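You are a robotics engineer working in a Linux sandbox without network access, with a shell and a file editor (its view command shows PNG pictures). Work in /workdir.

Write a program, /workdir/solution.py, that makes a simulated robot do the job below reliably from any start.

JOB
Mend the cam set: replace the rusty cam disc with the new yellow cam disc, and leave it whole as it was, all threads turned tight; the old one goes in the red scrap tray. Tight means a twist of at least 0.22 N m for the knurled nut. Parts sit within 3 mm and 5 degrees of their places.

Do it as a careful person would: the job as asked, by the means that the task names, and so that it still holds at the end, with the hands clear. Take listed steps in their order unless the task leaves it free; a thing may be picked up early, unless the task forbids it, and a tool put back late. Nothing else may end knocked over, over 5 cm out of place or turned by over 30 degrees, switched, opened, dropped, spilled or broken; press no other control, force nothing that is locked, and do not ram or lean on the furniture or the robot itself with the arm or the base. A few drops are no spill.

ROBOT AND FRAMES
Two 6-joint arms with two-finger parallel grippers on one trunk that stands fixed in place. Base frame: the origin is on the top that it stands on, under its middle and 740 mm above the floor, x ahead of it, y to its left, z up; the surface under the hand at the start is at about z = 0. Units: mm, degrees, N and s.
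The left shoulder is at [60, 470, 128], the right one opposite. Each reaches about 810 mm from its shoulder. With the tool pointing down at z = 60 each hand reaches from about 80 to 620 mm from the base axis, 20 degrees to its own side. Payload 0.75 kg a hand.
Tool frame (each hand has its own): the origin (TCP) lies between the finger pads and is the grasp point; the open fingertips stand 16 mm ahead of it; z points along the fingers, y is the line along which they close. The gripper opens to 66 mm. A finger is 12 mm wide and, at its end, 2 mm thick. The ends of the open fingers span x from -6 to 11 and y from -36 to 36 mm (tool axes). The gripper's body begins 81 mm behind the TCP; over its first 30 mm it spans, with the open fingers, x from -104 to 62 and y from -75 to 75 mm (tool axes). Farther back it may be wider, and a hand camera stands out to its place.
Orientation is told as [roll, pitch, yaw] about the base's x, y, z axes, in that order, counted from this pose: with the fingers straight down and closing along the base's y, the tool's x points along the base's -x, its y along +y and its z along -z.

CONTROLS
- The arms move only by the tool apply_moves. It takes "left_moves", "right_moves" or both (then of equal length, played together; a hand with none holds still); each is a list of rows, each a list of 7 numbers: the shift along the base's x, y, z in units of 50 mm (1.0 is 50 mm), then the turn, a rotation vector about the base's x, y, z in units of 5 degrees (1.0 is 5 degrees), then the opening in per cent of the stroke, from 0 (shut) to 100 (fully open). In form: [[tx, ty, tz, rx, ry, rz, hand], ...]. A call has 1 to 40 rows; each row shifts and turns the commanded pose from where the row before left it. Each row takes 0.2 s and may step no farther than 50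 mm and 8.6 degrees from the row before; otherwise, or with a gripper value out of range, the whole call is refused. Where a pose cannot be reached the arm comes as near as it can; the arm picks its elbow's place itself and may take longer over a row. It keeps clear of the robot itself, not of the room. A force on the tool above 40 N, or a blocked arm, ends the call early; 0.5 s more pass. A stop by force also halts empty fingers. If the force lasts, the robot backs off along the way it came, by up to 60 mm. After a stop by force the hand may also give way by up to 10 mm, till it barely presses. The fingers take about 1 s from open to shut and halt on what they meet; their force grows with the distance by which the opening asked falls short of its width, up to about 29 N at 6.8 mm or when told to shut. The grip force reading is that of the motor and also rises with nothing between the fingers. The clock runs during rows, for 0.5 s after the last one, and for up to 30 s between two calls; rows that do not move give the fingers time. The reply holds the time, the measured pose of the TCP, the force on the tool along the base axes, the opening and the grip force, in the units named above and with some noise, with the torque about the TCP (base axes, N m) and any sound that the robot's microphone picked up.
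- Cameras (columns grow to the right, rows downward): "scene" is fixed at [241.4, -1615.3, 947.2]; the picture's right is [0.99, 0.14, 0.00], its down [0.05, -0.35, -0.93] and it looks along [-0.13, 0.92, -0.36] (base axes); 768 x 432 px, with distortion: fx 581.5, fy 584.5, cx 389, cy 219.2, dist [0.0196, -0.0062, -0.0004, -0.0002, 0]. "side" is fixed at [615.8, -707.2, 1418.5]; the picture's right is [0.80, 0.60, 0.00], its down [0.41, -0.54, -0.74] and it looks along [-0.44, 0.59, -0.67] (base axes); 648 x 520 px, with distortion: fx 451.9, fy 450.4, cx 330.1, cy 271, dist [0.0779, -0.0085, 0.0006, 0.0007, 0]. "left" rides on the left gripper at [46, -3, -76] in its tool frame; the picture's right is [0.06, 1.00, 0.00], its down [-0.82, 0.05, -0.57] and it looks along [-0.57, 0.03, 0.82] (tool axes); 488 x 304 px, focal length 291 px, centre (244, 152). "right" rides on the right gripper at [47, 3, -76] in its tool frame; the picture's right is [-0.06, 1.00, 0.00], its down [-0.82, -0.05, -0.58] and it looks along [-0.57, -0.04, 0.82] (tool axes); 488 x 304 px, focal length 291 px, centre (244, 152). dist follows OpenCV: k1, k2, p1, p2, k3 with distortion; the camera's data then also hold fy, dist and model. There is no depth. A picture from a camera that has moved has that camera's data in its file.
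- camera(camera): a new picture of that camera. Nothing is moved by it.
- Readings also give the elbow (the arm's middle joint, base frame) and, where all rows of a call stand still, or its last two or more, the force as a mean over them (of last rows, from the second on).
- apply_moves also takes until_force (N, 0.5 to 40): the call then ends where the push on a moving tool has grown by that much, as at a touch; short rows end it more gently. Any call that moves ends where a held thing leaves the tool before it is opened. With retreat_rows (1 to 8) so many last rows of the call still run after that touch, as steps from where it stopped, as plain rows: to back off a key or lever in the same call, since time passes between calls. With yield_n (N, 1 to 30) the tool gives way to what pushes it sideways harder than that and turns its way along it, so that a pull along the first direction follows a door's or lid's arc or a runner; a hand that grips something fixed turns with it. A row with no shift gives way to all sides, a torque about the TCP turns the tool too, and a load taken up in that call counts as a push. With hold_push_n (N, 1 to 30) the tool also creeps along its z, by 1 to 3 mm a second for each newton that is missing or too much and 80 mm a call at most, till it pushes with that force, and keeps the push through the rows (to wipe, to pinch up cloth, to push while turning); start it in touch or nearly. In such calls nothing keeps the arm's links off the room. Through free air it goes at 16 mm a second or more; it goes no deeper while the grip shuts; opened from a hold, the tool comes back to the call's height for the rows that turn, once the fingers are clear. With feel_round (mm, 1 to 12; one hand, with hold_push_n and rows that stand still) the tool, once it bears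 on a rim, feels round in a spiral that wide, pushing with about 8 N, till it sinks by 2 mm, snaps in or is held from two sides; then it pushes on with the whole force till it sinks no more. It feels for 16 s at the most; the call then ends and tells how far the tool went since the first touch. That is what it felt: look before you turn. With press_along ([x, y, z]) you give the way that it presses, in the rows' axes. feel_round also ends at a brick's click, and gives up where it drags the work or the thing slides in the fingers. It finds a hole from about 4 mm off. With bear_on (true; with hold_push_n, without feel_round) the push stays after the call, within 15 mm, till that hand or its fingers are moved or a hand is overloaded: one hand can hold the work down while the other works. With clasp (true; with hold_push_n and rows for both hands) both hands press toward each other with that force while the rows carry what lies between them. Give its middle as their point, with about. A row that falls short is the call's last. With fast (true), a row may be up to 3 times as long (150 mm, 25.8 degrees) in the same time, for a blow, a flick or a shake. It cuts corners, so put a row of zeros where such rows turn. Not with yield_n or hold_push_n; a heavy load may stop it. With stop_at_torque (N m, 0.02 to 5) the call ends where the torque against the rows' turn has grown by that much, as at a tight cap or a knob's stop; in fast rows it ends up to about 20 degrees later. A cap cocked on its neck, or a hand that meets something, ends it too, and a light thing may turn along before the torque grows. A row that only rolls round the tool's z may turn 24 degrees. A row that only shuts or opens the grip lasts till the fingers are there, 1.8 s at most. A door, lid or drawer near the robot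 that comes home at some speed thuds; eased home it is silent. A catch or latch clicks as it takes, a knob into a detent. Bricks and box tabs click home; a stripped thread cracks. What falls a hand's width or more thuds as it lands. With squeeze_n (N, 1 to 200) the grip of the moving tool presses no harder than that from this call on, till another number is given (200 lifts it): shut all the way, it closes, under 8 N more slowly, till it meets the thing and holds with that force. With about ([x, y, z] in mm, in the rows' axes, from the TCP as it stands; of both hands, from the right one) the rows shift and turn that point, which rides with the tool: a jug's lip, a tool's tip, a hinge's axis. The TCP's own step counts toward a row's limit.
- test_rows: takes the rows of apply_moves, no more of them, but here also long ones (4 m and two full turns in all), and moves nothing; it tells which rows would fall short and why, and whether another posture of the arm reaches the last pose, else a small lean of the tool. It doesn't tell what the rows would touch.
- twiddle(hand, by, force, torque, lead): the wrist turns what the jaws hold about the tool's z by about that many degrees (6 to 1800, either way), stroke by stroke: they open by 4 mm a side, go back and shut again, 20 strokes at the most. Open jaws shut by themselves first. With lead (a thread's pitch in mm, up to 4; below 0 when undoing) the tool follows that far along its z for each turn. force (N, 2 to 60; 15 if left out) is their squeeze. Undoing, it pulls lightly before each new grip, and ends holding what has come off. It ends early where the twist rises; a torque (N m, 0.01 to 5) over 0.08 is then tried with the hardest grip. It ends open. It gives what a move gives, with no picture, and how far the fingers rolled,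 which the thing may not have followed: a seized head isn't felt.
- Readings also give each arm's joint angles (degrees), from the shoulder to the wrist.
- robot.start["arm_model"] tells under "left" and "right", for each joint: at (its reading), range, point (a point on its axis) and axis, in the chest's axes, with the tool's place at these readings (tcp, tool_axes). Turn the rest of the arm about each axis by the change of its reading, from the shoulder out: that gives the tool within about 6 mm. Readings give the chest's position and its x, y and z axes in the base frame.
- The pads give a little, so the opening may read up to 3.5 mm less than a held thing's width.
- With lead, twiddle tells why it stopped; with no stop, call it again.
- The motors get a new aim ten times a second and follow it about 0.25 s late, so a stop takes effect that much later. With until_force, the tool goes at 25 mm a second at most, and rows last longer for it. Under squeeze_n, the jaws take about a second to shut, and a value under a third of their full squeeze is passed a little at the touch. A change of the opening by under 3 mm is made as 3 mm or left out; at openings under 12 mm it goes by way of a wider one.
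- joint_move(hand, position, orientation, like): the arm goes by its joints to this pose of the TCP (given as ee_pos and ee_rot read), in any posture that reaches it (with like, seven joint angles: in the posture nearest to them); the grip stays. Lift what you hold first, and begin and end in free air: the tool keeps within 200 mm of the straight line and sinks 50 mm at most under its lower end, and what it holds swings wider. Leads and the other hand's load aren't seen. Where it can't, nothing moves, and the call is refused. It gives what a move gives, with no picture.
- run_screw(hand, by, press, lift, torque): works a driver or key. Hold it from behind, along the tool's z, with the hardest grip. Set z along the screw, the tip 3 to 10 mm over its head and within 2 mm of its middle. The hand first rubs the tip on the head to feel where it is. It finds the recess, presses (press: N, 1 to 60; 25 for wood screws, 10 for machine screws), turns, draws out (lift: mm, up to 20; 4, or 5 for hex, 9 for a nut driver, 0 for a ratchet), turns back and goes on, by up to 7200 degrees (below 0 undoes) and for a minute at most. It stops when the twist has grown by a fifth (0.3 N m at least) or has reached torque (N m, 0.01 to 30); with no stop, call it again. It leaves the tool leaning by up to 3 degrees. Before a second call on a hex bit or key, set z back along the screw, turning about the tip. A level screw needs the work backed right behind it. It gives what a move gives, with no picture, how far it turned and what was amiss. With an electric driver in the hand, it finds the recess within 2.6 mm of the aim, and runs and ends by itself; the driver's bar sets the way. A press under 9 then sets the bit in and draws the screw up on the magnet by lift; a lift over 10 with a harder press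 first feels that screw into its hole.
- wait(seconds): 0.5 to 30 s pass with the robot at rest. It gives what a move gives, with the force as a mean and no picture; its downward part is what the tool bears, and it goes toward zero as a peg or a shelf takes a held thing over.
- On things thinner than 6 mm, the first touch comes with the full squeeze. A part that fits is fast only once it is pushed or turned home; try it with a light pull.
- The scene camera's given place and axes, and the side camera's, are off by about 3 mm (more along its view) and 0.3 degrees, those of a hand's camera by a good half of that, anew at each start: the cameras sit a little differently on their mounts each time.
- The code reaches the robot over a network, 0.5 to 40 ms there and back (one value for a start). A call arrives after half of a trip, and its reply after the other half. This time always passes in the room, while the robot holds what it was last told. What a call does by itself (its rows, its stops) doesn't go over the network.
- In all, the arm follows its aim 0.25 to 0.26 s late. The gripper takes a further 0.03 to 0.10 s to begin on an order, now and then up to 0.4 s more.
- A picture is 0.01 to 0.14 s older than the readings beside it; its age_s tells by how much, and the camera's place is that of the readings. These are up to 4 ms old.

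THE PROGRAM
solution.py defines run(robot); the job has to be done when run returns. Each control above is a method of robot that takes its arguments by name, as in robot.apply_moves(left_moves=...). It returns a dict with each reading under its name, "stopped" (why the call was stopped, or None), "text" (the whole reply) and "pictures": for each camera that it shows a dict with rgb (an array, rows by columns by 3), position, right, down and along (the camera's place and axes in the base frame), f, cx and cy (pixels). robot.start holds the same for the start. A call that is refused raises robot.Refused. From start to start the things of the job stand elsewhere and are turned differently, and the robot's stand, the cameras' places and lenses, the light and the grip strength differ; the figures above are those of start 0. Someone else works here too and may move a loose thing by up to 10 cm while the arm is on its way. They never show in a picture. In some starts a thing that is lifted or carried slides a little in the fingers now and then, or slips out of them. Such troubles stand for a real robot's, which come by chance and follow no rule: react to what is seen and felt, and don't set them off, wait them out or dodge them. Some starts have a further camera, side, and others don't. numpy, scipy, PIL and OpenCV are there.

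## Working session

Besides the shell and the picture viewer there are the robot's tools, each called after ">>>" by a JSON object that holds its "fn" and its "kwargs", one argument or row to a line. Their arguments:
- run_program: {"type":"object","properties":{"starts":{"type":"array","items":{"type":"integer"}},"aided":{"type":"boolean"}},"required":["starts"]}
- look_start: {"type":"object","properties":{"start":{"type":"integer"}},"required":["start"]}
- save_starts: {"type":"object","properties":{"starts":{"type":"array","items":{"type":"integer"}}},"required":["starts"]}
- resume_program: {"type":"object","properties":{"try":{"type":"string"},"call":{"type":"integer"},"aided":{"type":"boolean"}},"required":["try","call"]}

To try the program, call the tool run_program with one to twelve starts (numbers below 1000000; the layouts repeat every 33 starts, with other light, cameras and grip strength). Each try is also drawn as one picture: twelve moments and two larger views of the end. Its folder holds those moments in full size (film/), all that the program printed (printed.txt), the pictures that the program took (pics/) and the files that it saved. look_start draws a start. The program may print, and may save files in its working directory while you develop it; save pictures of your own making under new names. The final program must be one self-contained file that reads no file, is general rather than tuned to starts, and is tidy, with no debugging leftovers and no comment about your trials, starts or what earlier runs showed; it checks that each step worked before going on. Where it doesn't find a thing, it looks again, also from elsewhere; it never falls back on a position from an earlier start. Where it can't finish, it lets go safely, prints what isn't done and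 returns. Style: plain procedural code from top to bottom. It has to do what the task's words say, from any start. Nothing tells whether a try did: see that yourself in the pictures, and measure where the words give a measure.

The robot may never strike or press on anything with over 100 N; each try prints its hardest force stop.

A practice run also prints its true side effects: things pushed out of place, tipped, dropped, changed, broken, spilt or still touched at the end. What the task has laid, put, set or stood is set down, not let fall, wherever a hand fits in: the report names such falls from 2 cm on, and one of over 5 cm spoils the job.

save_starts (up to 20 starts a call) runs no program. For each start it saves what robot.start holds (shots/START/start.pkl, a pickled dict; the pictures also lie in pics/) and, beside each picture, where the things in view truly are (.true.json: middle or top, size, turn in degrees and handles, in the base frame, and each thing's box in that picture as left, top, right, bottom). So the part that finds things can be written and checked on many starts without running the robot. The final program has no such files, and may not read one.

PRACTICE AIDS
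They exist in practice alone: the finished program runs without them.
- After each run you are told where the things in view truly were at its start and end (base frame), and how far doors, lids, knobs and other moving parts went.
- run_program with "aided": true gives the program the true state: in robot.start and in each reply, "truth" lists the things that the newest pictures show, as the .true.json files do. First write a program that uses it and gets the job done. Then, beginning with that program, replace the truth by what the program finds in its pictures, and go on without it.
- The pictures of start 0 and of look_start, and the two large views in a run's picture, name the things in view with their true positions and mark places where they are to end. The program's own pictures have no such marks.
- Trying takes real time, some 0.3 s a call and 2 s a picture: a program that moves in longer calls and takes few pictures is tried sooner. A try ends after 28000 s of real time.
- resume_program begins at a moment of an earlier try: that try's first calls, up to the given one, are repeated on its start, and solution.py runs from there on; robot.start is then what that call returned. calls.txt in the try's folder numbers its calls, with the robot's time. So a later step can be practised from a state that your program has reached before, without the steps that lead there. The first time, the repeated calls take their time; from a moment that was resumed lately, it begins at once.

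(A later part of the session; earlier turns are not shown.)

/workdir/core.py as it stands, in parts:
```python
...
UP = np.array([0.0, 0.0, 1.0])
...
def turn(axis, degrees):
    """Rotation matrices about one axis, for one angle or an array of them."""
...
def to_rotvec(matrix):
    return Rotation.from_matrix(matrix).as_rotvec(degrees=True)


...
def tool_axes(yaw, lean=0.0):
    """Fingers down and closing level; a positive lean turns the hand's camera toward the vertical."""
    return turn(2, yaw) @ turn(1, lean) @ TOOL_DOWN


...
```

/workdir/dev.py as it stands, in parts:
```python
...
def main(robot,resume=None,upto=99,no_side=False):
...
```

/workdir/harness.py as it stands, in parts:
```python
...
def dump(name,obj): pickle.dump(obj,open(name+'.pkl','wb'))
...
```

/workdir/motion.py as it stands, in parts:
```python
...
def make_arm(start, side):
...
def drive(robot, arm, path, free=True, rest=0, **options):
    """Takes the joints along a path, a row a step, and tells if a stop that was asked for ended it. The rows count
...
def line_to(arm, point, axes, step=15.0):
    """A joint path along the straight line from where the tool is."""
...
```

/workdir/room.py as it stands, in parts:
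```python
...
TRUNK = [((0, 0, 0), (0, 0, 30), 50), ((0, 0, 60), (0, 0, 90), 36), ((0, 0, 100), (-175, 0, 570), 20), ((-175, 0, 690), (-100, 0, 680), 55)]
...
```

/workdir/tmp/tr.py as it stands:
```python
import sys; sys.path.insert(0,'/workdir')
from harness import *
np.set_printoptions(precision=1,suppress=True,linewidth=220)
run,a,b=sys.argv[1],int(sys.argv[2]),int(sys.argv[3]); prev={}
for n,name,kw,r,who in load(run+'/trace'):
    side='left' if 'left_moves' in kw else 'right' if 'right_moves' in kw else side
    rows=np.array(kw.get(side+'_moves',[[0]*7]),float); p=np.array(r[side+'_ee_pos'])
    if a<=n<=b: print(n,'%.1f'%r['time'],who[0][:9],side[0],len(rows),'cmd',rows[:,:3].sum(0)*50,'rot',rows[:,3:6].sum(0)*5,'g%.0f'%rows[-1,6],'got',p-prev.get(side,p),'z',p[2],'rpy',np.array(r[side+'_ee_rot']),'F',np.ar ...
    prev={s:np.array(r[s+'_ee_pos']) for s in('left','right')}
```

```bash
cd /workdir && cat dev.py harness.py tmp/stub.py; cat tmp/fake.py
```

```text
"""dev driver: logging, checkpoints per step, resume"""
import sys,time,pickle,traceback,copy; sys.path.insert(0,'/workdir')
from harness import *
import core,parts,room,motion,survey,handle,job
from job import *
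MODS=(core,parts,room,motion,survey,handle,job); V=[]; S={}
def patch(name,make):
    f=next(getattr(m,name) for m in MODS if hasattr(m,name)); g=make(f)
    for m in MODS:
        if hasattr(m,name): setattr(m,name,g)
def log(name,fmt):
    def make(f):
        def g(*a,**k):
            r=f(*a,**k); t=fmt(r,*a,**k)
            if t: print('   ',name,t)
            return r
        return g
    patch(name,make)
def _look(r,robot,arm): V.append({k:v for k,v in r.items()}|{'side':arm['side'],'step':S.get('step'),'n':robot.n}); return ''
log('look',_look)
log('learn_from',lambda r,arm,v:f"{arm['side']} {r} n={np.sum(arm['sight_shot']==len(arm['shots'])-1)} links={np.sum(np.bincount(arm['sight_mark'])[arm['sight_mark'][arm['sight_shot']==len(arm['shots'])-1]]>1) if arm['shots'] else 0} e={arm['errors'][:6]} {arm['errors'][10:13]}")
log('spot_part',lambda r,v,kind,c,ax,reach,sw,*a,**k:f"#{len(V)-1} {kind} r{reach} "+('None' if r is None else f"d={r[0]-c} yaw={yaw_of(r[1]@ax.T):.1f} tilt={np.degrees(np.arccos(min(abs((r[1].T@ax)[2,2]),1))):.1f} q={r[2]:.2f}"+(' MIRROR' if np.linalg.det(r[1])<0 else '')))
log('feel_down',lambda r,robot,arm,p,f:f"f={f} h={r:.1f} xy={tool_now(arm)[0][:2]-p[:2]}")
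log('shut_on',lambda r,robot,arm,h:f"{r} w={h['width']:.1f} op={arm['opening'] if r else -1:.1f} d={tool_now(arm)[0]-tool_for(h,h['part']['centre'],h['part']['axes'])[0]}")
log('size_up',lambda r,w,v:f"S={w['stack'][:2]} L={w['leaflet']} T={w['tray']} Y={w['parts'][-1]['centre'][:2]}")
log('turn_about_shaft',lambda r,robot,w,h,a,b,top,lead,**k:(f"{a:.0f}->{b:.0f} now {yaw_now(w['worker']):.0f} stop={r} twist={w['worker']['twist']:.2f} op={w['worker']['opening']:.1f} undone={w['undone']:.2f} z={tool_now(w['worker'])[0][2]:.1f}" if w['worker']['hold'] else ''))
log('nut_gap',lambda r,*a:f'#{len(V)-1} {r:.2f}')
log("park",lambda r,robot,w,arm,*t:f"{arm['side']} at {tool_now(arm)[0][:2]}")
log('find_tray',lambda r,v:f'{r[0][:2]} {r[1]} {r[2]:.2f}' if len(v)<3 else '')
log('match_shape',lambda r,v,kind,c,ax,reach,*a:f'#{len(V)-1} {kind} {r[0]:.2f} {r[1]} yaw {yaw_of(r[2]):.0f}' if reach>40 or len(v)>1 or (kind=='rusty' and len(a)==1) else '')
log('fit_part',lambda r,v,kind,*a:f'{kind} {r[0]} yaw {yaw_of(r[1]):.1f} q={r[2]:.2f}' if len(v)>1 or 'covers' in v[0] else '')
def slim(w):
    for v in w.get('views',[])+[v for a in w['arms'] for v in a['views']]: v.pop('smooth',None)
    return w
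def main(robot,resume=None,upto=99,no_side=False):
    k0,n=0,0
    if resume:
        k0=resume[1]; world,n=load(f'{resume[0]}/step{k0}')
    robot=Spy(robot,n)
    if resume:
        for a in world['arms']: take_readings(a,robot.start)
    else:
        if no_side: robot.start['pictures'].pop('side',None)
        world=make_world(robot.start)
    S['cams']=list(robot.start['pictures']); steps=list_steps(world); ok=True; t0=time.time(); out=sys.stdout; sys.stdout=open('log.txt','w',buffering=1)
    try:
        for k in range(k0,min(len(steps),upto)):
            S['step']=k; w=slim(world)
            if k>2: w['views']=[]; [a.update(views=[]) for a in w['arms'] if a['tuned']]
            dump(f'step{k}',(w,robot.n)); print(f'== {k} {steps[k][0]} call {robot.n} t={robot.t}')
            ok=persist(robot,world,*steps[k][1:])
            if not ok: persist(robot,world,empty_hands,None); persist(robot,world,withdraw,None); break
    except Exception: traceback.print_exc(file=sys.stdout); ok=False
    dump('views',[{k:v for k,v in x.items() if k!='smooth'} for x in V]); dump('end',(slim(world),robot.n)); dump('trace',robot.trace)
    sys.stdout.close(); sys.stdout=out; print(''.join(l for l in open('log.txt') if not l.startswith(('   ','==')))[-900:],end='')
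    print('== END ok',ok,'side' in S['cams'],'calls',robot.n,'t',robot.t,'pics',len(V),'real %.0f'%(time.time()-t0))
import sys, pickle, numpy as np
np.set_printoptions(precision=2,suppress=True,linewidth=200)
KEYS=('time','left_','right_','chest','head')
class Spy:
    """dev wrapper: counts calls, prints unusual reply text, keeps a trace"""
    def __init__(s,robot,n=0): s.robot=robot; s.start=robot.start; s.Refused=robot.Refused; s.n=n; s.last=robot.start; s.truth=robot.start.get('truth'); s.t=0; s.trace=[]
    def __getattr__(s,name):
        def f(**kw):
            s.n+=1; r=getattr(s.robot,name)(**kw)
            if name!='camera':
                s.last=r; s.t=r.get('time',s.t)
                fr=sys._getframe(1); who=[]
                while fr and len(who)<5:
                    if fr.f_code.co_name not in('g','drive'): who.append(fr.f_code.co_name)
                    fr=fr.f_back
                s.trace.append((s.n,name,kw,{k:v for k,v in r.items() if k not in('pictures',)},who))
                x=[l for l in r['text'].split('\n') if not l.startswith(KEYS) and 'joints allow' not in l and 'as was asked' not in l and 'amount asked' not in l]
                if x: print(f'   [{s.n} t={s.t} {name}]',x,r['stopped'] if r['stopped'] and r['stopped'] not in r['text'] else '')
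            if r.get('truth'): s.truth=r['truth']
            return r
        return f
def dump(name,obj): pickle.dump(obj,open(name+'.pkl','wb'))
def load(name): return pickle.load(open('/workdir/runs/'+name+'.pkl','rb'))
import sys; sys.path.insert(0,'/workdir')
from dev import main
def run(robot): main(robot,no_side=int(abs(robot.start['left_ee_pos'][0])*10)%2==0)
"""kinematic offline run of the real job code with perfect perception. usage: fake.py move(0/1) starts..."""
import sys,pickle,time; sys.path.insert(0,'/workdir'); sys.path.insert(0,'/workdir/tmp')
import core,parts,room,motion,survey,handle,job
from job import *; from lay import layout
np.set_printoptions(precision=0,suppress=True,linewidth=220)
MODS=(core,parts,room,motion,survey,handle,job); LL=pickle.load(open('/workdir/tmp/leaf.pkl','rb')); G={}
def put(name,f):
    for m in MODS:
        if hasattr(m,name): setattr(m,name,f)
def note(t): G['notes'].append(t)
def f_drive(robot,arm,path,free=True,rest=0,**o):
    path=np.minimum(np.array(path),JOINT_HIGH+1); w=G['w']
    c,r=arm_balls(arm,path); g=distances(w,c); k=len(FINGER_BALLS)
    for n in ('leaflet','trunk'): G['min'][n]=min(G['min'].get(n,99),(g[n]-r)[...,2:].min()+(10 if n=='leaflet' else 8))
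    o2=[a for a in w['arms'] if a is not arm][0]; c2,r2=arm_balls(o2,o2['q']); G['min']['arm']=min(G['min'].get('arm',999),(np.linalg.norm(c[...,None,:]-c2,axis=-1)-r[:,None]-r2).min())
    G['min']['elbow']=min(G['min'].get('elbow',99),path[:,2].min() if G['rows']>12 else 99)
    arm['q']=path[-1]; arm['read']=arm['aim']=chain(arm['shoulder'],arm['q'])[2:]; G['rows']+=len(path); arm['twist']=0.6 if G['step'].startswith('tight') else 0.1
    return 'stop_at_torque' in o and w['undone']<0.5
def f_fingers(robot,arm,op,wait=True): arm['opening']=op if op else G.get('width',33)
_shut=shut_on
def f_shut(robot,arm,hold): G['width']=hold['width']-1; G['picks']+=1; r=_shut(robot,arm,hold); G['width']=33; return r
def f_look(robot,arm): return place_view(arm,{'q':arm['q']})
def f_down(robot,arm,p,f): arm['q']=joints_for(arm,p,tool_now(arm)[1]); return 0.
def f_sight(w,view,part):
    if G['move'] and part is G['victim'] and G['step'].startswith('put'):
        G['move']=0
        for _ in range(200):
            c=part['centre']+turn(2,G['rng'].uniform(0,360))@[G['rng'].uniform(50,100),0,0]; part['held']=True; d=min(distances(w,c).values())-radius_of(part['kind']); part['held']=False
            if d>5: G['true']=(c,turn(2,G['rng'].uniform(-40,40))@part['axes']); note('moved %s to %s'%(part['kind'],c[:2])); break
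        part['sure']=False; return False
    return True
def f_locate(robot,w,part):
    if G.get('true'): part['centre'],part['axes']=G.pop('true')
    arm=min(w['arms'],key=lambda arm: reach_of(arm,part['centre'])-130*(arm is w['worker'])); handle.tune(robot,w,arm,part['centre'])
    if handle.look_at(robot,w,arm,part['centre'],300) is None: note('NOLOOK300 '+part['kind'])
    if handle.look_at(robot,w,arm,part['centre'],145) is None: note('NOLOOK145 '+part['kind'])
    part['sure']=True
_pick=pick_up
def f_pick(robot,w,arm,hold):
    if hold.get('passing'): note('relay %s by %s'%(hold['part']['kind'],arm['side']))
    return _pick(robot,w,arm,hold)
def f_measure(robot,w,_):
    handle.study(robot,w,w['worker'],w['stack']+90*UP); w['key']=G['key']; w['nut top']=114
    for p in w['parts'][:-1]: p['centre'],p['axes']=seat_of(w,p)
for n,f in dict(drive=f_drive,set_fingers=f_fingers,shut_on=f_shut,look=f_look,feel_down=f_down,sight=f_sight,locate=f_locate,pick_up=f_pick,measure_set=f_measure,learn_from=lambda a,v:a['views'].append(v) or True,check_hold=lambda r,a:True,
    size_up=lambda w,v:None,fit_part=lambda v,k,c,a,*x:(c,a,1.),match_shape=lambda v,k,c,a,*x:(1.,c,a),find_tray=lambda v:(G['w']['tray']*[1,1,0],G['w']['tray'][2],1.),recover=lambda r,w:None).items(): put(n,f)
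class Robot:
    class Refused(Exception): pass
move=int(sys.argv[1])
for s in (map(int,sys.argv[2:]) if sys.argv[2:] else range(33)):
    t0=time.time(); st=pickle.load(open(f'/workdir/shots/{s%33}/start.pkl','rb')); T=layout(s%33); g=lambda n:np.r_[T[n].get('centre',T[n].get('top'))[:2],0.]
    w=make_world(st); w['stack']=g('knurled nut'); w['tray']=g('scrap')+T['scrap']['yaw']*UP; w['leaflet']=LL[s%33]; rng=np.random.default_rng(s+100*move)
    G.clear(); G.update(w=w,notes=[],min={},rows=0,picks=0,key=turn(2,T['scrap']['yaw']),move=move,rng=rng,victim=w['parts'][rng.integers(8)])
    Y=w['parts'][-1]; yy=T['yellow cam disc']['yaw']; Y.update(centre=g('yellow cam disc')+8*UP-turn(2,yy)@[6.5,0,0],axes=turn(2,yy))
    bare=np.zeros(AREA.shape[:2],bool)
    for c,pic in st['pictures'].items():
        v=make_view(pic); bare|=read_map(v,table_mask(v['rgb']),AREA)>0.5
    bare=cv2.morphologyEx(bare.astype(np.uint8),cv2.MORPH_CLOSE,np.ones((21,21),np.uint8)); bare[np.linalg.norm(AREA-Y['centre'],axis=-1)<36]=0; w['bare']=5*cv2.distanceTransform(np.pad(bare,1),cv2.DIST_L2,5)[1:-1,1:-1]
    robot=Robot(); robot.start=st; ok=True
    for name,step,part in job.list_steps(w):
        G['step']=name
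        for k in range(3):
            try: step(robot,w,part); break
            except RuntimeError as e: note('!! %s: %s'%(name,e))
        else: ok=False; break
    print(s,'OK' if ok else 'FAIL',w['worker']['side'],'rows',G['rows'],'picks',G['picks'],{k:round(v) for k,v in G['min'].items()},G['notes'],'%.0fs'%(time.time()-t0),flush=True)
```

```bash
cd /workdir && cat > solution.py <<'E'
import sys; sys.path.insert(0,'/workdir')
from dev import main
def run(robot): main(robot)
E
sed -n 160,190p runs/029_start153/calls.txt; ls runs/029_start153/pics | tail -30 | tr '\n' ' '; cat runs/029_start153/pics/$(ls runs/029_start153/pics | grep json | tail -1)
```

```text
160 226.6 s apply_moves
161 227.5 s apply_moves
162 228.5 s wait
163 228.5 s camera
164 230.4 s apply_moves
165 232.2 s apply_moves
166 233.1 s apply_moves
167 234.6 s apply_moves
168 236.5 s apply_moves
169 239.6 s apply_moves
170 241.6 s apply_moves
171 242.5 s apply_moves
172 243.4 s apply_moves
173 244.4 s apply_moves
174 245.4 s wait
175 245.4 s camera
176 246.8 s apply_moves
177 247.8 s wait
178 247.8 s camera
179 248.7 s apply_moves
180 250.2 s wait
181 251.3 s apply_moves
182 252.2 s apply_moves
183 253.2 s wait
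184 253.2 s camera
185 254.1 s apply_moves
186 255.6 s wait
187 256.7 s apply_moves
188 257.5 s apply_moves
189 258.5 s wait
190 258.5 s camera
054_right.json 054_right.png 112_right.json 112_right.png 129_right.json 129_right.png 145_right.json 145_right.png 161_right.json 161_right.png 176_right.json 176_right.png 192_right.json 192_right.png 205_right.json 205_right.png 208_right.json 208_right.png 215_right.json 215_right.png 221_right.json 221_right.png 227_right.json 227_right.png 234_right.json 234_right.png 240_right.json 240_right.png 246_right.json 246_right.png {"position": [12.7, -136.2, 130.1], "right": [-0.8275, 0.5614, -0.0156], "down": [0.4241, 0.6429, 0.6378], "along": [0.368, 0.5212, -0.77], "f": 291.0, "cx": 244.0, "cy": 152.0, "age_s": 0.031}
```

>>> {"fn": "run_program", "kwargs": {
  "starts": [153,164,160,135]
}}

```text
start 153: the program ran to its end; ended at 619 s after 459 calls; force stops 0; side effects: none; picture: runs/030_start153/film.png
truly, at the start (base frame, mm): blue cam disc middle [131.0, -13.0, 34.0], turned 43.0 degrees; yellow cam disc middle [52.0, -100.0, 4.0], turned -110.0 degrees; green cam disc middle [138.0, -13.0, 70.0], turned 43.0 degrees; red cam disc middle [143.0, -14.0, 88.0], turned 43.0 degrees; thrust collar middle [138.0, -13.0, 96.0], turned 43.0 degrees; knurled nut middle [138.0, -13.0, 107.0], turned 43.0 degrees; rusty cam disc middle [143.0, -9.0, 52.0], turned 43.0 degrees; scrap top [328.0, 179.0, 4.0], turned 43.0 degrees; red scrap tray middle [328.0, 179.0, 15.0], turned 43.0 degrees
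truly, at the end (base frame, mm): blue cam disc middle [130.0, -13.0, 34.0], turned 43.0 degrees; yellow cam disc middle [143.0, -9.0, 52.0], turned 42.0 degrees; green cam disc middle [138.0, -13.0, 70.0], turned 42.0 degrees; red cam disc middle [143.0, -14.0, 88.0], turned 43.0 degrees; thrust collar middle [138.0, -13.0, 96.0], turned 42.0 degrees; knurled nut middle [138.0, -13.0, 107.0], turned -152.0 degrees; rusty cam disc middle [322.0, 187.0, 8.0], turned 127.0 degrees; scrap top [328.0, 179.0, 4.0], turned 43.0 degrees; red scrap tray middle [328.0, 179.0, 15.0], turned 43.0 degrees
== END ok True True calls 459 t 618.5 pics 55 real 1279

start 164: the program ran to its end; ended at 695 s after 538 calls; force stops 0; side effects: none; picture: runs/030_start164/film.png
truly, at the start (base frame, mm): blue cam disc middle [115.0, -102.0, 34.0], turned 88.0 degrees; yellow cam disc middle [0.0, -233.0, 4.0], turned 105.0 degrees; green cam disc middle [121.0, -97.0, 70.0], turned 88.0 degrees; red cam disc middle [125.0, -94.0, 88.0], turned 88.0 degrees; thrust collar middle [121.0, -97.0, 96.0], turned 88.0 degrees; knurled nut middle [121.0, -97.0, 107.0], turned 88.0 degrees; rusty cam disc middle [121.0, -90.0, 52.0], turned 88.0 degrees; scrap top [120.0, 173.0, 4.0], turned 88.0 degrees
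truly, at the end (base frame, mm): blue cam disc middle [115.0, -102.0, 34.0], turned 88.0 degrees; yellow cam disc middle [121.0, -90.0, 52.0], turned 88.0 degrees; green cam disc middle [121.0, -97.0, 70.0], turned 88.0 degrees; red cam disc middle [125.0, -94.0, 88.0], turned 88.0 degrees; thrust collar middle [121.0, -97.0, 96.0], turned 87.0 degrees; knurled nut middle [121.0, -97.0, 107.0], turned -53.0 degrees; rusty cam disc middle [118.0, 177.0, 8.0], turned -179.0 degrees; scrap top [120.0, 173.0, 4.0], turned 88.0 degrees
upper spacer: stopped in row 5 (right hand): the held thing left the tool; the commanded pose is now the measured one
knurled nut: stopped in row 4 (right hand): the held thing left the tool; the commanded pose is now the measured one
rusty cam disc: stopped in row 4 (left hand): the held thing left the tool; the commanded pose is now the measured one
== END ok True True calls 538 t 694.9 pics 62 real 1365

start 160: the program ran to its end; ended at 853 s after 613 calls; force stops 0; side effects: none; picture: runs/030_start160/film.png
truly, at the start (base frame, mm): blue cam disc middle [336.0, -58.0, 34.0], turned 136.0 degrees; yellow cam disc middle [397.0, -146.0, 4.0], turned 28.0 degrees; green cam disc middle [336.0, -50.0, 70.0], turned 136.0 degrees; red cam disc middle [336.0, -45.0, 88.0], turned 136.0 degrees; thrust collar middle [336.0, -50.0, 96.0], turned 136.0 degrees; knurled nut middle [336.0, -50.0, 107.0], turned 136.0 degrees; rusty cam disc middle [331.0, -45.0, 52.0], turned 136.0 degrees; scrap top [133.0, 129.0, 4.0], turned 136.0 degrees; leaflet middle [245.0, -337.0, 133.0], turned 151.0 degrees; red scrap tray middle [133.0, 129.0, 15.0], turned 136.0 degrees
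truly, at the end (base frame, mm): blue cam disc middle [336.0, -58.0, 34.0], turned 136.0 degrees; yellow cam disc middle [331.0, -45.0, 52.0], turned 136.0 degrees; green cam disc middle [336.0, -50.0, 70.0], turned 136.0 degrees; red cam disc middle [336.0, -45.0, 88.0], turned 136.0 degrees; thrust collar middle [336.0, -50.0, 96.0], turned 136.0 degrees; knurled nut middle [336.0, -50.0, 107.0], turned 4.0 degrees; rusty cam disc middle [140.0, 125.0, 8.0], turned 45.0 degrees; scrap top [133.0, 129.0, 4.0], turned 136.0 degrees; leaflet middle [245.0, -337.0, 133.0], turned 151.0 degrees
knurled nut: the hand is held back
knurled nut: the fingers missed it
knurled nut: the fingers missed it
== END ok True True calls 613 t 853.2 pics 78 real 1738

start 135: the program ran to its end; ended at 542 s after 397 calls; force stops 0; side effects: none; picture: runs/030_start135/film.png
truly, at the start (base frame, mm): blue cam disc middle [94.0, -122.0, 34.0], turned 91.0 degrees; yellow cam disc middle [93.0, -221.0, 4.0], turned -172.0 degrees; green cam disc middle [100.0, -117.0, 70.0], turned 91.0 degrees; red cam disc middle [103.0, -114.0, 88.0], turned 91.0 degrees; thrust collar middle [100.0, -117.0, 96.0], turned 91.0 degrees; knurled nut middle [100.0, -117.0, 107.0], turned 91.0 degrees; rusty cam disc middle [99.0, -110.0, 52.0], turned 91.0 degrees; scrap top [86.0, 153.0, 4.0], turned 91.0 degrees
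truly, at the end (base frame, mm): blue cam disc middle [94.0, -122.0, 34.0], turned 91.0 degrees; yellow cam disc middle [99.0, -110.0, 52.0], turned 92.0 degrees; green cam disc middle [100.0, -116.0, 70.0], turned 91.0 degrees; red cam disc middle [103.0, -114.0, 88.0], turned 92.0 degrees; thrust collar middle [99.0, -116.0, 96.0], turned 91.0 degrees; knurled nut middle [100.0, -117.0, 107.0], turned -66.0 degrees; rusty cam disc middle [77.0, 143.0, 8.0], turned 180.0 degrees; scrap top [86.0, 153.0, 4.0], turned 91.0 degrees
== END ok True True calls 397 t 542.3 pics 47 real 1128
```

```bash
cd /workdir && cat > solution.py <<'E'
import sys; sys.path.insert(0,'/workdir')
from job import *
def run(robot):
    np.set_printoptions(precision=1,suppress=True)
    r=robot.wait(seconds=0.5)
    print(robot.start['text'][:1500])
    print(r['right_ee_pos'],r['right_ee_rot'],r['right_joint angles'])
    for d in ([0,0,-0.2],[0,0,-0.5],[-0.2,0,0],[0,0.2,0],[0,0.4,0],[0.2,0.2,-0.3],[0,0,0.5]):
        t=robot.test_rows(right_moves=[d+[0,0,0,90]])
        print(d,t['text'][:400])
E
```

```text
(no output)
```

>>> {"fn": "resume_program", "kwargs": {
  "try": "029_start153",
  "call": 179
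}}

```text
start 153: the program ran to its end; ended at 250 s after 8 calls; force stops 0; side effects: none; picture: runs/031_start153/film.png
truly, at the start (base frame, mm): blue cam disc middle [131.0, -13.0, 34.0], turned 43.0 degrees; yellow cam disc middle [52.0, -100.0, 4.0], turned -110.0 degrees; green cam disc middle [138.0, -13.0, 70.0], turned 43.0 degrees; red cam disc middle [143.0, -14.0, 88.0], turned 43.0 degrees; thrust collar middle [138.0, -13.0, 96.0], turned 43.0 degrees; knurled nut middle [138.0, -13.0, 107.0], turned 43.0 degrees; rusty cam disc middle [143.0, -9.0, 52.0], turned 43.0 degrees; scrap top [328.0, 179.0, 4.0], turned 43.0 degrees; red scrap tray middle [328.0, 179.0, 15.0], turned 43.0 degrees
truly, at the end (base frame, mm): blue cam disc middle [131.0, -13.0, 34.0], turned 43.0 degrees; cam spacer middle [138.0, -13.0, 43.0], turned 43.0 degrees; yellow cam disc middle [52.0, -100.0, 4.0], turned -110.0 degrees; cam spacer middle [260.0, -34.0, 5.0], turned 59.0 degrees; green cam disc middle [240.0, -200.0, 4.0], turned 74.0 degrees; cam spacer middle [91.0, -179.0, 5.0], turned 25.0 degrees; red cam disc middle [337.0, -101.0, 4.0], turned -1.0 degrees; thrust collar middle [243.0, -110.0, 4.0], turned 13.0 degrees; knurled nut middle [164.0, -153.0, 7.0], turned -42.0 degrees; rusty cam disc middle [6.0, -190.0, 4.0], turned 43.0 degrees; scrap top [328.0, 179.0, 4.0], turned 43.0 degrees; leaflet middle [-128.0, 120.0, 133.0], turned 43.0 degrees; red scrap tray middle [328.0, 179.0, 15.0], turned 43.0 degrees
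time: 248.7
left_ee_pos: [310.0, 469.5, 310.6]
left_ee_rot: [-0.1, 0.0, 0.0]
left_contact_force: [1.2, -0.3, 1.0]
left_moment: [0.03, 0.02, 0.02]
left_opening: 66.1
left_grip_force: 0.0
left_joint angles: [0.0, -18.6, 0.0, 93.4, 0.1, 105.3, 0.0]
left_elbow: [21.2, 470.1, 431.0]
right_ee_pos: [43.6, -89.5, 36.2]
right_ee_rot: [-1.7, -3.5, 60.5]
right_contact_force: [0.9, -4.6, 0.7]
right_moment: [-0.06, 0.04, -0.08]
right_opening: 66.1
right_grip_force: 0.0
right_joint angles: [94.2, 13.4, 0.0, 111.3, -4.2, 53.5, 36.2]
right_elbow: [50.9, -342.8, 405.9]
right hand out of reach, approached as far as the arm can: row 2 (row 2: the arm would meet the robot's body; short by 5.0 mm and 0.0 degrees)
right joints allow a turn about the tool's z of: [0.0, -30.0]
chest position: [-0.1, -0.2, 128.0]
chest axes: [[1.0, 0.0, 0.0], [0.0, 1.0, 0.0], [0.0, 0.0, 1.0]]
[43.5, -89.2, 36.1] [-1.7, -3.6, 60.5] [94.2, 13.4, 0.0, 111.3, -4.2, 53.4, 36.1]
[0, 0, -0.2] right hand would fall short: row 1 (row 1: the arm would meet the robot's body; short by 9.0 mm and 0.0 degrees; no clear posture reaches the last pose from here; it does with the tool turned by [7.0, 13.0, 1.0] degrees about the base axes)
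[0, 0, -0.5] right hand would fall short: row 1 (row 1: the arm would meet the robot's body; short by 24.0 mm and 0.0 degrees; no clear posture reaches the last pose from here; it does with the tool turned by [14.0, 4.0, 1.0] degrees about the base axes)
[-0.2, 0, 0] right hand would fall short: row 1 (row 1: the arm would meet the robot's body; short by 6.0 mm and 0.0 degrees; another posture of the arm reaches the last pose)
[0, 0.2, 0] right hand would fall short: row 1 (row 1: the arm would meet the robot's body; short by 10.0 mm and 0.0 degrees; no clear posture reaches the last pose from here)
[0, 0.4, 0] right hand would fall short: row 1 (row 1: the arm would meet the robot's body; short by 20.0 mm and 0.0 degrees; no clear posture reaches the last pose from here)
[0.2, 0.2, -0.3] right hand would fall short: row 1 (row 1: the arm would meet the robot's body; short by 20.0 mm and 0.0 degrees; no clear posture reaches the last pose from here; it does with the tool turned by [15.0, 26.0, 2.0] degrees about the base axes)
[0, 0, 0.5] every row is in reach
```

```bash
cd /workdir && grep -n -B14 -A14 "held back" runs/030_start160/log.txt | cut -c1-220; grep -n -B5 -A12 "missed it" runs/030_start160/log.txt | cut -c1-220 | tail -60
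```

```text
99-    spot_part #34 red r10 d=[0.12 0.04 1.88] yaw=-0.3 tilt=0.5 q=1.00
100-    feel_down f=9 h=0.4 xy=[-0.88 -1.03]
101-    fit_part red [335.95 -48.98  91.75] yaw 136.4 q=0.99
102-== 15 put on the thrust collar call 322 t=418.0
103-    spot_part #36 collar r14 d=[-0.5   0.01 -0.  ] yaw=0.0 tilt=0.0 q=0.98
104-    shut_on True w=38.8 op=36.5 d=[-0.03 -0.7   0.76]
105-    spot_part #37 collar r10 d=[-0.83  0.54 -0.34] yaw=-0.0 tilt=1.0 q=0.80
106-    feel_down f=9 h=1.8 xy=[-0.92 -1.36]
107-== 16 screw on the nut call 340 t=436.6
108-    spot_part #38 nut r14 d=[ 0.09 -0.09  0.  ] yaw=0.0 tilt=0.0 q=0.99
109-    shut_on True w=34.2 op=32.7 d=[0.64 0.46 0.38]
110-    spot_part #39 nut r10 d=[-0.08 -0.3  -0.24] yaw=0.0 tilt=0.2 q=0.71
111-    feel_down f=5 h=-0.5 xy=[ 0.45 -0.33]
112-    turn_about_shaft 207->-93 now -93 stop=False twist=0.08 op=32.7 undone=5.20 z=131.6
113:knurled nut: the hand is held back
114-knurled nut: the fingers missed it
115-    match_shape #40 nut 0.32 [174.7  116.09  14.  ] yaw 0
116-    spot_part #41 nut r29 None
117-    match_shape #41 nut 0.31 [252.7   27.59  14.  ] yaw 0
118-    spot_part #42 nut r29 None
119-    match_shape #43 nut 0.17 [365.2  -29.41  14.  ] yaw 0
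120-    match_shape #43 nut 0.17 [639.7  107.09  14.  ] yaw 0
121-    match_shape #44 nut 0.11 [503.2 244.5  14. ] yaw 0
122-    match_shape #44 nut 0.08 [518.2 -55.5  14. ] yaw 0
123-    learn_from left True n=35 links=24 e=[ 0.    0.58 -0.35  2.8  -1.26  3.89] [-1.79  0.03  2.92]
124-    learn_from left True n=36 links=22 e=[ 0.    0.58 -0.55  2.83 -1.25  3.98] [-2.28 -0.8   2.89]
125-    learn_from left True n=24 links=16 e=[-0.    0.45 -0.75  2.82 -1.23  3.96] [-2.44 -0.65  2.85]
126-    learn_from left True n=29 links=20 e=[ 0.    0.55 -0.21  2.82 -1.34  3.93] [-2.51 -0.79  2.81]
127-    match_shape #49 nut 0.34 [369.7 -76.5  14. ] yaw 0
109-    shut_on True w=34.2 op=32.7 d=[0.64 0.46 0.38]
110-    spot_part #39 nut r10 d=[-0.08 -0.3  -0.24] yaw=0.0 tilt=0.2 q=0.71
111-    feel_down f=5 h=-0.5 xy=[ 0.45 -0.33]
112-    turn_about_shaft 207->-93 now -93 stop=False twist=0.08 op=32.7 undone=5.20 z=131.6
113-knurled nut: the hand is held back
114:knurled nut: the fingers missed it
115-    match_shape #40 nut 0.32 [174.7  116.09  14.  ] yaw 0
116-    spot_part #41 nut r29 None
117-    match_shape #41 nut 0.31 [252.7   27.59  14.  ] yaw 0
118-    spot_part #42 nut r29 None
119-    match_shape #43 nut 0.17 [365.2  -29.41  14.  ] yaw 0
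120-    match_shape #43 nut 0.17 [639.7  107.09  14.  ] yaw 0
121-    match_shape #44 nut 0.11 [503.2 244.5  14. ] yaw 0
122-    match_shape #44 nut 0.08 [518.2 -55.5  14. ] yaw 0
123-    learn_from left True n=35 links=24 e=[ 0.    0.58 -0.35  2.8  -1.26  3.89] [-1.79  0.03  2.92]
124-    learn_from left True n=36 links=22 e=[ 0.    0.58 -0.55  2.83 -1.25  3.98] [-2.28 -0.8   2.89]
125-    learn_from left True n=24 links=16 e=[-0.    0.45 -0.75  2.82 -1.23  3.96] [-2.44 -0.65  2.85]
126-    learn_from left True n=29 links=20 e=[ 0.    0.55 -0.21  2.82 -1.34  3.93] [-2.51 -0.79  2.81]
--
139-    spot_part #57 nut r10 d=[-0.55 -0.6   0.15] yaw=-0.0 tilt=0.1 q=0.74
140-    feel_down f=5 h=6.8 xy=[-0.18 -0.36]
141-    feel_down f=8 h=3.0 xy=[1.   1.36]
142-    turn_about_shaft 207->-93 now -93 stop=False twist=0.04 op=32.7 undone=5.20 z=140.0
143-   [445 t=571.3 apply_moves] ['heard: thud'] 
144:knurled nut: the fingers missed it
145-    match_shape #58 nut 0.31 [174.7  116.09  14.  ] yaw 0
146-    spot_part #59 nut r29 None
147-    match_shape #59 nut 0.30 [201.7   87.59  14.  ] yaw 0
148-    match_shape #60 nut 0.28 [317.2   24.59  14.  ] yaw 0
149-    match_shape #60 nut 0.15 [366.7  -35.41  14.  ] yaw 0
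150-    match_shape #61 nut 0.38 [347.2  30.   14. ] yaw 0
151-    match_shape #61 nut 0.16 [557.2 192.   14. ] yaw 0
152-    match_shape #62 nut 0.81 [357.7  36.   14. ] yaw 0
153-    spot_part #63 nut r29 d=[ 0.71 -0.64 -0.  ] yaw=-0.0 tilt=0.0 q=0.86
154-    spot_part #64 nut r14 d=[-0.25  0.01 -0.  ] yaw=-0.0 tilt=0.0 q=0.78
155-    shut_on True w=34.2 op=32.7 d=[ 0.48 -0.16 -0.18]
156-    feel_down f=5 h=0.0 xy=[-2.12 -0.82]
```

```bash
cd /workdir
python tmp/tr.py 030_start160 346 372 | cut -c1-250; echo; python tmp/tr.py 030_start160 436 448 | cut -c1-250; sed -n 150,175p runs/030_start160/log.txt; grep -h -A1 "feel_down" runs/0{25,28,30}_start*/log.txt | grep -B1 "undone=5.20" | grep -v '^--' | paste - - | cut -c1-200
```

```text
346 443.0 settle r 2 cmd [3.6 0.4 3.1] rot [ 0.7 -0.4  0.1] g76 got [ 2.3 -1.7  0.2] z 29.5 rpy [  0.3   1.8 103.1] F [-2.4 -3.5 -1.2] op 50.2 0.1  LIM
347 443.9 settle r 2 cmd [ -2.4  -1.7 -18. ] rot [-0.4  0.1  0. ] g76 got [  1.1   2.  -11.9] z 17.6 rpy [ -0.4   0.9 103.1] F [-0.2  0.7  2.9] op 50.2 0.0  LIM
348 444.8 settle r 2 cmd [0.3 1.7 5.4] rot [ 0.5 -0.1  0.1] g76 got [-0.3 -0.9  0. ] z 17.6 rpy [ -0.2   1.1 103.4] F [0.7 0.7 0.2] op 50.2 0.1  LIM
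349 446.0 set_finge r 1 cmd [0. 0. 0.] rot [0. 0. 0.] g0 got [0.2 0.3 0. ] z 17.6 rpy [ -0.2   1.  103.6] F [-0.5  1.6  2.2] op 32.7 33.1  LIM
350 447.1 rise r 3 cmd [ 1.6  3.  36.6] rot [ 1.  -0.5  0.3] g0 got [ 0.  -0.2 27.5] z 45.1 rpy [  0.    1.4 103.6] F [-0.6  0.5 -3.9] op 32.7 32.5  LIM
351 451.7 follow r 19 cmd [126.2  60.7  92.5] rot [ -2.6   0.1 106. ] g0 got [125.6  65.9  98.3] z 143.4 rpy [   0.8   -0.4 -150.4] F [-5.5 -7.4 -2.3] op 32.7 32.7  LIM
352 452.8 look r 1 cmd [0. 0. 0.] rot [0. 0. 0.] g0 got [-0.1  0.   0.2] z 143.6 rpy [   0.8   -0.6 -150.2] F [-6.1 -7.4 -3.4] op 32.7 33.1  
354 453.8 settle r 2 cmd [-2.9 -1.2 -6.6] rot [ 0.3  0.3 -0.2] g0 got [ 0.5  0.9 -3.8] z 139.8 rpy [   0.6   -0.3 -150.3] F [1.6 2.2 1.4] op 32.7 33.2  LIM
355 454.7 settle r 2 cmd [-0.4 -0.9 -5.2] rot [-0.2  0.1 -0.1] g0 got [-0.8 -1.2 -6.4] z 133.4 rpy [   0.7   -0.5 -150.3] F [1.6 2.4 1. ] op 32.7 33.2  LIM
356 455.6 settle r 2 cmd [1.5 2.3 5.3] rot [ 0.7 -0.4 -0.1] g0 got [-1.   1.4  1.6] z 135.0 rpy [   0.3   -0.6 -150.3] F [-4.5 -6.2 -3.6] op 32.7 33.3  LIM
357 456.6 settle r 2 cmd [ 0.1 -2.  -2.1] rot [-0.6 -0.1 -0.1] g0 got [ 1.8 -0.6  0.1] z 135.1 rpy [   0.7   -0.2 -150.6] F [2.  3.4 1.7] op 32.7 33.0  LIM
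358 458.2 feel_down r 4 cmd [ -1.4  -0.6 -24.4] rot [-0.6  0.4  0.1] g0 got [ -0.4  -0.6 -10.1] z 125.0 rpy [   0.7   -0.4 -150.7] F [-2.5 -4.2 -5.1] op 32.7 33.2 S LIM
359 461.5 turn_abou r 14 cmd [ 0.7  0.6 12.1] rot [   6.4    1.2 -300. ] g0 got [ 0.8 -3.6  4.7] z 129.7 rpy [  0.1  -2.2 -90.4] F [-0.3 -1.6 -2.8] op 32.7 32.7  LIM
360 462.5 set_finge r 1 cmd [0. 0. 0.] rot [0. 0. 0.] g70 got [0. 0. 0.] z 129.7 rpy [  0.1  -2.2 -90.7] F [-1.  -2.9 -2.2] op 46.7 0.1  LIM
361 465.8 turn_abou r 14 cmd [-0.1 -0.8  5.7] rot [ -6.5  -2.2 300.4] g70 got [-1.4  1.2  8.2] z 137.9 rpy [   1.5   -1.2 -150.9] F [-1.2 -1.1 -1.1] op 46.7 0.0  LIM
362 466.9 settle r 2 cmd [  0.8   2.2 -15.5] rot [0.8 0.1 0.3] g70 got [ 2.6  3.8 -9.5] z 128.4 rpy [   0.4    0.1 -150.2] F [4.5 7.1 4.9] op 46.7 0.1  LIM
363 467.8 settle r 2 cmd [-1.1 -2.  -3.4] rot [-0.2  0.5 -0.5] g70 got [ 2.9 -5.6 -4.7] z 123.7 rpy [   0.6   -0.4 -150.7] F [4.8 4.  3.3] op 47.1 1.4  LIM
364 468.8 settle r 2 cmd [-3.9  4.8  2.3] rot [ 0.2 -1.   0.3] g70 got [-0.7 -0.2 -0.3] z 123.4 rpy [   1.1   -0.3 -150.9] F [ 0.1 -4.9 -0.4] op 47.1 1.2  LIM
365 469.7 settle r 2 cmd [-5.4  4.3 -0.3] rot [0.3 0.  0.5] g70 got [-12.8  11.3   1.3] z 124.7 rpy [   0.5    0.2 -149.6] F [-0.3 -0.8  0.7] op 46.7 0.0  LIM
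366 471.2 recover r 1 cmd [0. 0. 0.] rot [0. 0. 0.] g0 got [0.1 0.1 0. ] z 124.7 rpy [   0.5    0.2 -149.6] F [ 0.5 -0.3  0.5] op 46.7 0.0  
367 472.4 rise r 2 cmd [-1.9  2.5 35.8] rot [ 1.3 -0.7  0.2] g70 got [-0.3  3.1 26.8] z 151.5 rpy [   0.1    0.6 -149.7] F [ 4.1  5.4 -0.4] op 46.7 0.1  LIM
368 473.4 follow r 2 cmd [  9.3 -10.3 -21.1] rot [-2.9  1.3 -0.8] g70 got [ 7.  -9.3 -3.6] z 147.9 rpy [   0.9   -0.1 -150.3] F [0.5 0.8 2.8] op 46.7 0.0  LIM
369 474.5 settle r 3 cmd [  0.4  -0.  -25.4] rot [-0.4  0.3 -0.3] g70 got [  0.5   0.  -26.3] z 121.6 rpy [   1.2   -0.7 -150.3] F [1.1 0.6 2.9] op 46.7 0.1  LIM
370 475.4 settle r 2 cmd [ 0.7  2.8 11.6] rot [ 0.8 -0.9 -0.1] g70 got [ 0.3 -0.4  1.1] z 122.7 rpy [   1.4   -0.9 -150.6] F [-3.  -3.  -3.1] op 46.7 0.2  LIM
371 476.8 set_finge r 1 cmd [0. 0. 0.] rot [0. 0. 0.] g0 got [ 0.4 -0.1  2.2] z 124.9 rpy [   1.5   -0.8 -150.6] F [-2.9 -5.5 -2.5] op 0.0 25.8  LIM
372 478.3 recover r 1 cmd [0. 0. 0.] rot [0. 0. 0.] g0 got [0.1 0.  0. ] z 124.9 rpy [   1.5   -0.8 -150.6] F [-3.9 -5.6 -2.4] op 0.0 25.7  

436 558.8 rise r 3 cmd [ 1.4  1.7 39.6] rot [ 0.6 -0.7 -0.3] g0 got [ 0.2  0.9 31.6] z 49.7 rpy [  1.7  -0.3 159.5] F [ 0.3  0.5 -3.4] op 32.7 32.4  LIM
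437 561.6 follow r 10 cmd [-49.7  93.3  83.4] rot [-1.   0.1 50.6] g0 got [-44.7  95.2  92.7] z 142.4 rpy [   1.    -0.5 -150.4] F [-1.8 -2.7 -0.7] op 32.7 32.5  LIM
438 562.7 look r 1 cmd [0. 0. 0.] rot [0. 0. 0.] g0 got [0.3 0.4 0. ] z 142.4 rpy [   1.    -0.3 -150.4] F [-0.2 -0.9  0. ] op 32.7 32.8  
440 563.7 settle r 2 cmd [ 1.2 -2.9 -6. ] rot [-0.  -0.3 -0.5] g0 got [-0.1 -0.6 -9.8] z 132.6 rpy [   1.    -0.3 -150.3] F [3.5 6.  1.3] op 32.7 32.6  LIM
441 564.6 settle r 2 cmd [1.3 1.6 5.2] rot [ 0.5 -0.3 -0.2] g0 got [-0.2 -0.8  1.2] z 133.8 rpy [   1.2   -0.5 -150.4] F [-0.1  0.3 -2.7] op 32.7 33.5  LIM
442 565.9 feel_down r 4 cmd [ -1.3  -1.8 -28.6] rot [-1.3  0.9  0.3] g0 got [ 0.   0.  -1.9] z 131.9 rpy [   1.2   -0.5 -150.4] F [-2.7 -3.8 -2.1] op 32.7 32.2 S LIM
443 567.0 feel_down r 3 cmd [ 0.2  0.2 -9.2] rot [-0.1  0.   0. ] g0 got [ 1.2  1.7 -3.8] z 128.1 rpy [   0.9    0.1 -150.4] F [1.  2.6 1.8] op 32.7 32.7  LIM
444 570.4 turn_abou r 14 cmd [ 0.7  1.7 13.4] rot [   7.     0.7 -300.2] g0 got [-1.1  3.1  9.8] z 137.9 rpy [ -0.1   0.  -89.7] F [-0.3  0.4 -0.3] op 32.7 33.0  LIM
445 571.3 set_finge r 1 cmd [0. 0. 0.] rot [0. 0. 0.] g70 got [ 0.3  0.  -2.8] z 135.1 rpy [ -0.1   0.  -90.4] F [3.5 4.8 1.1] op 46.7 0.0  LIM
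446 579.9 follow r 40 cmd [-5.2 -7.6 38.7] rot [ -6.   -5.8 279.5] g70 got [-3.  -8.5 47.8] z 182.9 rpy [   0.5    0.8 -171.5] F [1.1 1.3 2.1] op 46.7 0.1  LIM
447 581.0 follow r 3 cmd [  3.4   5.3 -23.2] rot [-0.4  0.1 20.9] g70 got [  3.6   4.9 -23.2] z 159.7 rpy [   0.7    0.8 -150.7] F [0.8 0.1 2.4] op 46.7 0.0  LIM
448 582.4 settle r 4 cmd [ -0.6  -1.4 -35.7] rot [-1.   0.8  0.2] g70 got [ -1.1  -1.  -36.1] z 123.6 rpy [   1.2   -0.3 -150.2] F [0.7 0.9 2.4] op 46.7 0.0  LIM
    match_shape #61 nut 0.38 [347.2  30.   14. ] yaw 0
    match_shape #61 nut 0.16 [557.2 192.   14. ] yaw 0
    match_shape #62 nut 0.81 [357.7  36.   14. ] yaw 0
    spot_part #63 nut r29 d=[ 0.71 -0.64 -0.  ] yaw=-0.0 tilt=0.0 q=0.86
    spot_part #64 nut r14 d=[-0.25  0.01 -0.  ] yaw=-0.0 tilt=0.0 q=0.78
    shut_on True w=34.2 op=32.7 d=[ 0.48 -0.16 -0.18]
    feel_down f=5 h=0.0 xy=[-2.12 -0.82]
    spot_part #65 nut r14 d=[-2.13 -0.78  0.  ] yaw=-0.0 tilt=0.0 q=0.93
    park left at [168.3  -22.81]
    spot_part #66 nut r14 d=[-11.82  -4.15  -0.  ] yaw=-0.0 tilt=0.0 q=0.90
    shut_on True w=34.2 op=32.7 d=[ 0.63  0.18 -0.87]
    spot_part #67 nut r10 d=[ 0.   -0.28  1.65] yaw=-0.0 tilt=0.1 q=0.76
    feel_down f=5 h=-0.2 xy=[ 0.41 -0.61]
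    turn_about_shaft 207->-93 now -93 stop=False twist=0.06 op=32.7 undone=5.20 z=125.4
    turn_about_shaft 207->-93 now -93 stop=False twist=0.08 op=33.1 undone=4.37 z=124.6
    turn_about_shaft 207->-93 now -93 stop=False twist=0.04 op=32.7 undone=3.54 z=122.8
    turn_about_shaft 207->-93 now -92 stop=False twist=0.07 op=32.7 undone=2.70 z=121.2
    turn_about_shaft 207->-93 now -93 stop=False twist=0.08 op=32.7 undone=1.87 z=122.1
    turn_about_shaft 207->-93 now -93 stop=False twist=0.11 op=32.7 undone=1.04 z=120.2
    turn_about_shaft 207->-93 now 106 stop=True twist=-0.33 op=32.7 undone=0.21 z=118.0
    fit_part nut [336.71 -49.18 113.02] yaw -0.0 q=0.89
    fit_part nut [336.7  -49.2  113.05] yaw -0.0 q=0.90
    fit_part nut [336.72 -49.2  113.08] yaw -0.0 q=0.92
    nut_gap #69 0.22
== 17 tighten the nut call 549 t=747.7
    turn_about_shaft 207->204 now 204 stop=False twist=0.32 op=32.7 undone=0.15 z=120.6
    feel_down f=5 h=0.7 xy=[ 0.08 -0.54]	    turn_about_shaft 231->-69 now -69 stop=False twist=0.12 op=33.0 undone=5.20 z=125.7
    feel_down f=5 h=-0.4 xy=[-0.97 -0.32]	    turn_about_shaft 231->-69 now -69 stop=False twist=0.11 op=33.1 undone=5.20 z=125.3
    feel_down f=5 h=-0.2 xy=[-0.04  0.26]	    turn_about_shaft 234->-66 now -66 stop=False twist=0.05 op=32.8 undone=5.20 z=125.8
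    feel_down f=5 h=0.5 xy=[-0.75 -0.15]	    turn_about_shaft 206->-94 now -94 stop=False twist=0.08 op=32.6 undone=5.20 z=126.0
    feel_down f=5 h=-0.5 xy=[ 1.53 -0.05]	    turn_about_shaft 229->-71 now -71 stop=False twist=0.11 op=32.6 undone=5.20 z=127.4
    feel_down f=5 h=1.0 xy=[ 0.43 -0.42]	    turn_about_shaft 211->-89 now -89 stop=False twist=0.08 op=32.5 undone=5.20 z=130.0
    feel_down f=5 h=-0.3 xy=[-0.76 -0.03]	    turn_about_shaft 97->-203 now -203 stop=False twist=0.12 op=32.7 undone=5.20 z=126.3
    feel_down f=5 h=-0.9 xy=[ 1.15 -0.71]	    turn_about_shaft 202->-98 now -98 stop=False twist=0.11 op=32.5 undone=5.20 z=130.4
    feel_down f=5 h=-1.1 xy=[-1.25 -0.03]	    turn_about_shaft 94->-206 now -206 stop=False twist=0.10 op=32.6 undone=5.20 z=127.2
    feel_down f=5 h=-0.3 xy=[0.45 0.16]	    turn_about_shaft 212->-88 now -88 stop=False twist=0.07 op=32.9 undone=5.20 z=137.6
    feel_down f=5 h=0.5 xy=[ 1.01 -0.  ]	    turn_about_shaft 231->-69 now -68 stop=False twist=0.08 op=33.1 undone=5.20 z=127.2
    feel_down f=5 h=-0.1 xy=[-1.11 -1.08]	    turn_about_shaft 227->-73 now -72 stop=False twist=0.14 op=32.8 undone=5.20 z=126.3
    feel_down f=5 h=-0.6 xy=[0.77 0.2 ]	    turn_about_shaft 231->-69 now -69 stop=False twist=0.10 op=32.9 undone=5.20 z=124.9
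    feel_down f=5 h=-0.3 xy=[-0.56  0.02]	    turn_about_shaft 235->-65 now -65 stop=False twist=0.17 op=32.7 undone=5.20 z=127.0
    feel_down f=5 h=-0.3 xy=[ 0.15 -0.19]	    turn_about_shaft 235->-65 now -65 stop=False twist=0.06 op=32.5 undone=5.20 z=125.9
    feel_down f=5 h=0.1 xy=[-0.29 -0.54]	    turn_about_shaft 240->-60 now -60 stop=False twist=0.10 op=32.5 undone=5.20 z=125.5
    feel_down f=5 h=0.9 xy=[ 0.37 -0.07]	    turn_about_shaft 231->-69 now -68 stop=False twist=0.06 op=32.8 undone=5.20 z=126.3
    feel_down f=5 h=-1.0 xy=[ 0.17 -0.41]	    turn_about_shaft 233->-67 now -67 stop=False twist=0.12 op=32.4 undone=5.20 z=125.3
    feel_down f=5 h=0.7 xy=[0.02 0.77]	    turn_about_shaft 236->-64 now -64 stop=False twist=0.10 op=32.5 undone=5.20 z=125.1
    feel_down f=5 h=1.0 xy=[0.81 0.93]	    turn_about_shaft 232->-68 now -67 stop=False twist=0.07 op=32.6 undone=5.20 z=132.9
    feel_down f=5 h=-0.9 xy=[ 0.08 -0.39]	    turn_about_shaft 232->-68 now -67 stop=False twist=0.11 op=32.7 undone=5.20 z=125.0
    feel_down f=5 h=-0.8 xy=[-1.39 -1.16]	    turn_about_shaft 230->-70 now -69 stop=False twist=0.11 op=32.6 undone=5.20 z=127.0
    feel_down f=5 h=-0.4 xy=[ 0.94 -0.56]	    turn_about_shaft 208->-92 now -92 stop=False twist=0.11 op=32.5 undone=5.20 z=125.6
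    feel_down f=5 h=-0.3 xy=[0.59 0.08]	    turn_about_shaft 233->-67 now -67 stop=False twist=0.12 op=32.8 undone=5.20 z=124.9
    feel_down f=5 h=0.2 xy=[1.86 0.18]	    turn_about_shaft 233->-67 now -66 stop=False twist=0.12 op=32.8 undone=5.20 z=127.6
    feel_down f=5 h=-0.5 xy=[ 0.45 -0.33]	    turn_about_shaft 207->-93 now -93 stop=False twist=0.08 op=32.7 undone=5.20 z=131.6
    feel_down f=8 h=3.0 xy=[1.   1.36]	    turn_about_shaft 207->-93 now -93 stop=False twist=0.04 op=32.7 undone=5.20 z=140.0
    feel_down f=5 h=-0.2 xy=[ 0.41 -0.61]	    turn_about_shaft 207->-93 now -93 stop=False twist=0.06 op=32.7 undone=5.20 z=125.4
    feel_down f=5 h=-2.1 xy=[ 0.29 -0.98]	    turn_about_shaft 232->-68 now -67 stop=False twist=0.04 op=33.2 undone=5.20 z=126.1
```

```bash
cd /workdir && cat > solution.py <<'E'
import sys,re,pickle; sys.path.insert(0,'/workdir')
from job import *
def run(robot):
    arm=make_arm(robot.start,'right')
    drive(robot,arm,line_to(arm,np.array([230,-300,280.]),tool_axes(45),30))
    p0,r0=arm['aim']; out=[]
    for bearing in (-135,-90,-45,0,30):
        for z in (18,55,120):
            for yaw in range(-75,226,20):
                if z!=18 and bearing in(-135,30): continue
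                d=turn(2,bearing)[:,0]; a=230*d+z*UP; b=40*d+z*UP
                mid=np.array([120,-260,z]) if bearing<-80 else np.array([250,-200,z])
                rows=[np.r_[(mid-p0)/50,to_rotvec(tool_axes(45)@r0.T)/5,100].tolist(),np.r_[(a-mid)/50,0,0,(yaw-45)/5,100].tolist(),np.r_[(b-a)/50,0,0,0,100].tolist()]
                try: t=robot.test_rows(right_moves=rows)['text']
                except robot.Refused as e: t='REFUSED '+str(e)
                out.append((bearing,z,yaw,t))
    pickle.dump(out,open('guard.pkl','wb'))
    print(out[20],out[21])
E
```

```text
(no output)
```

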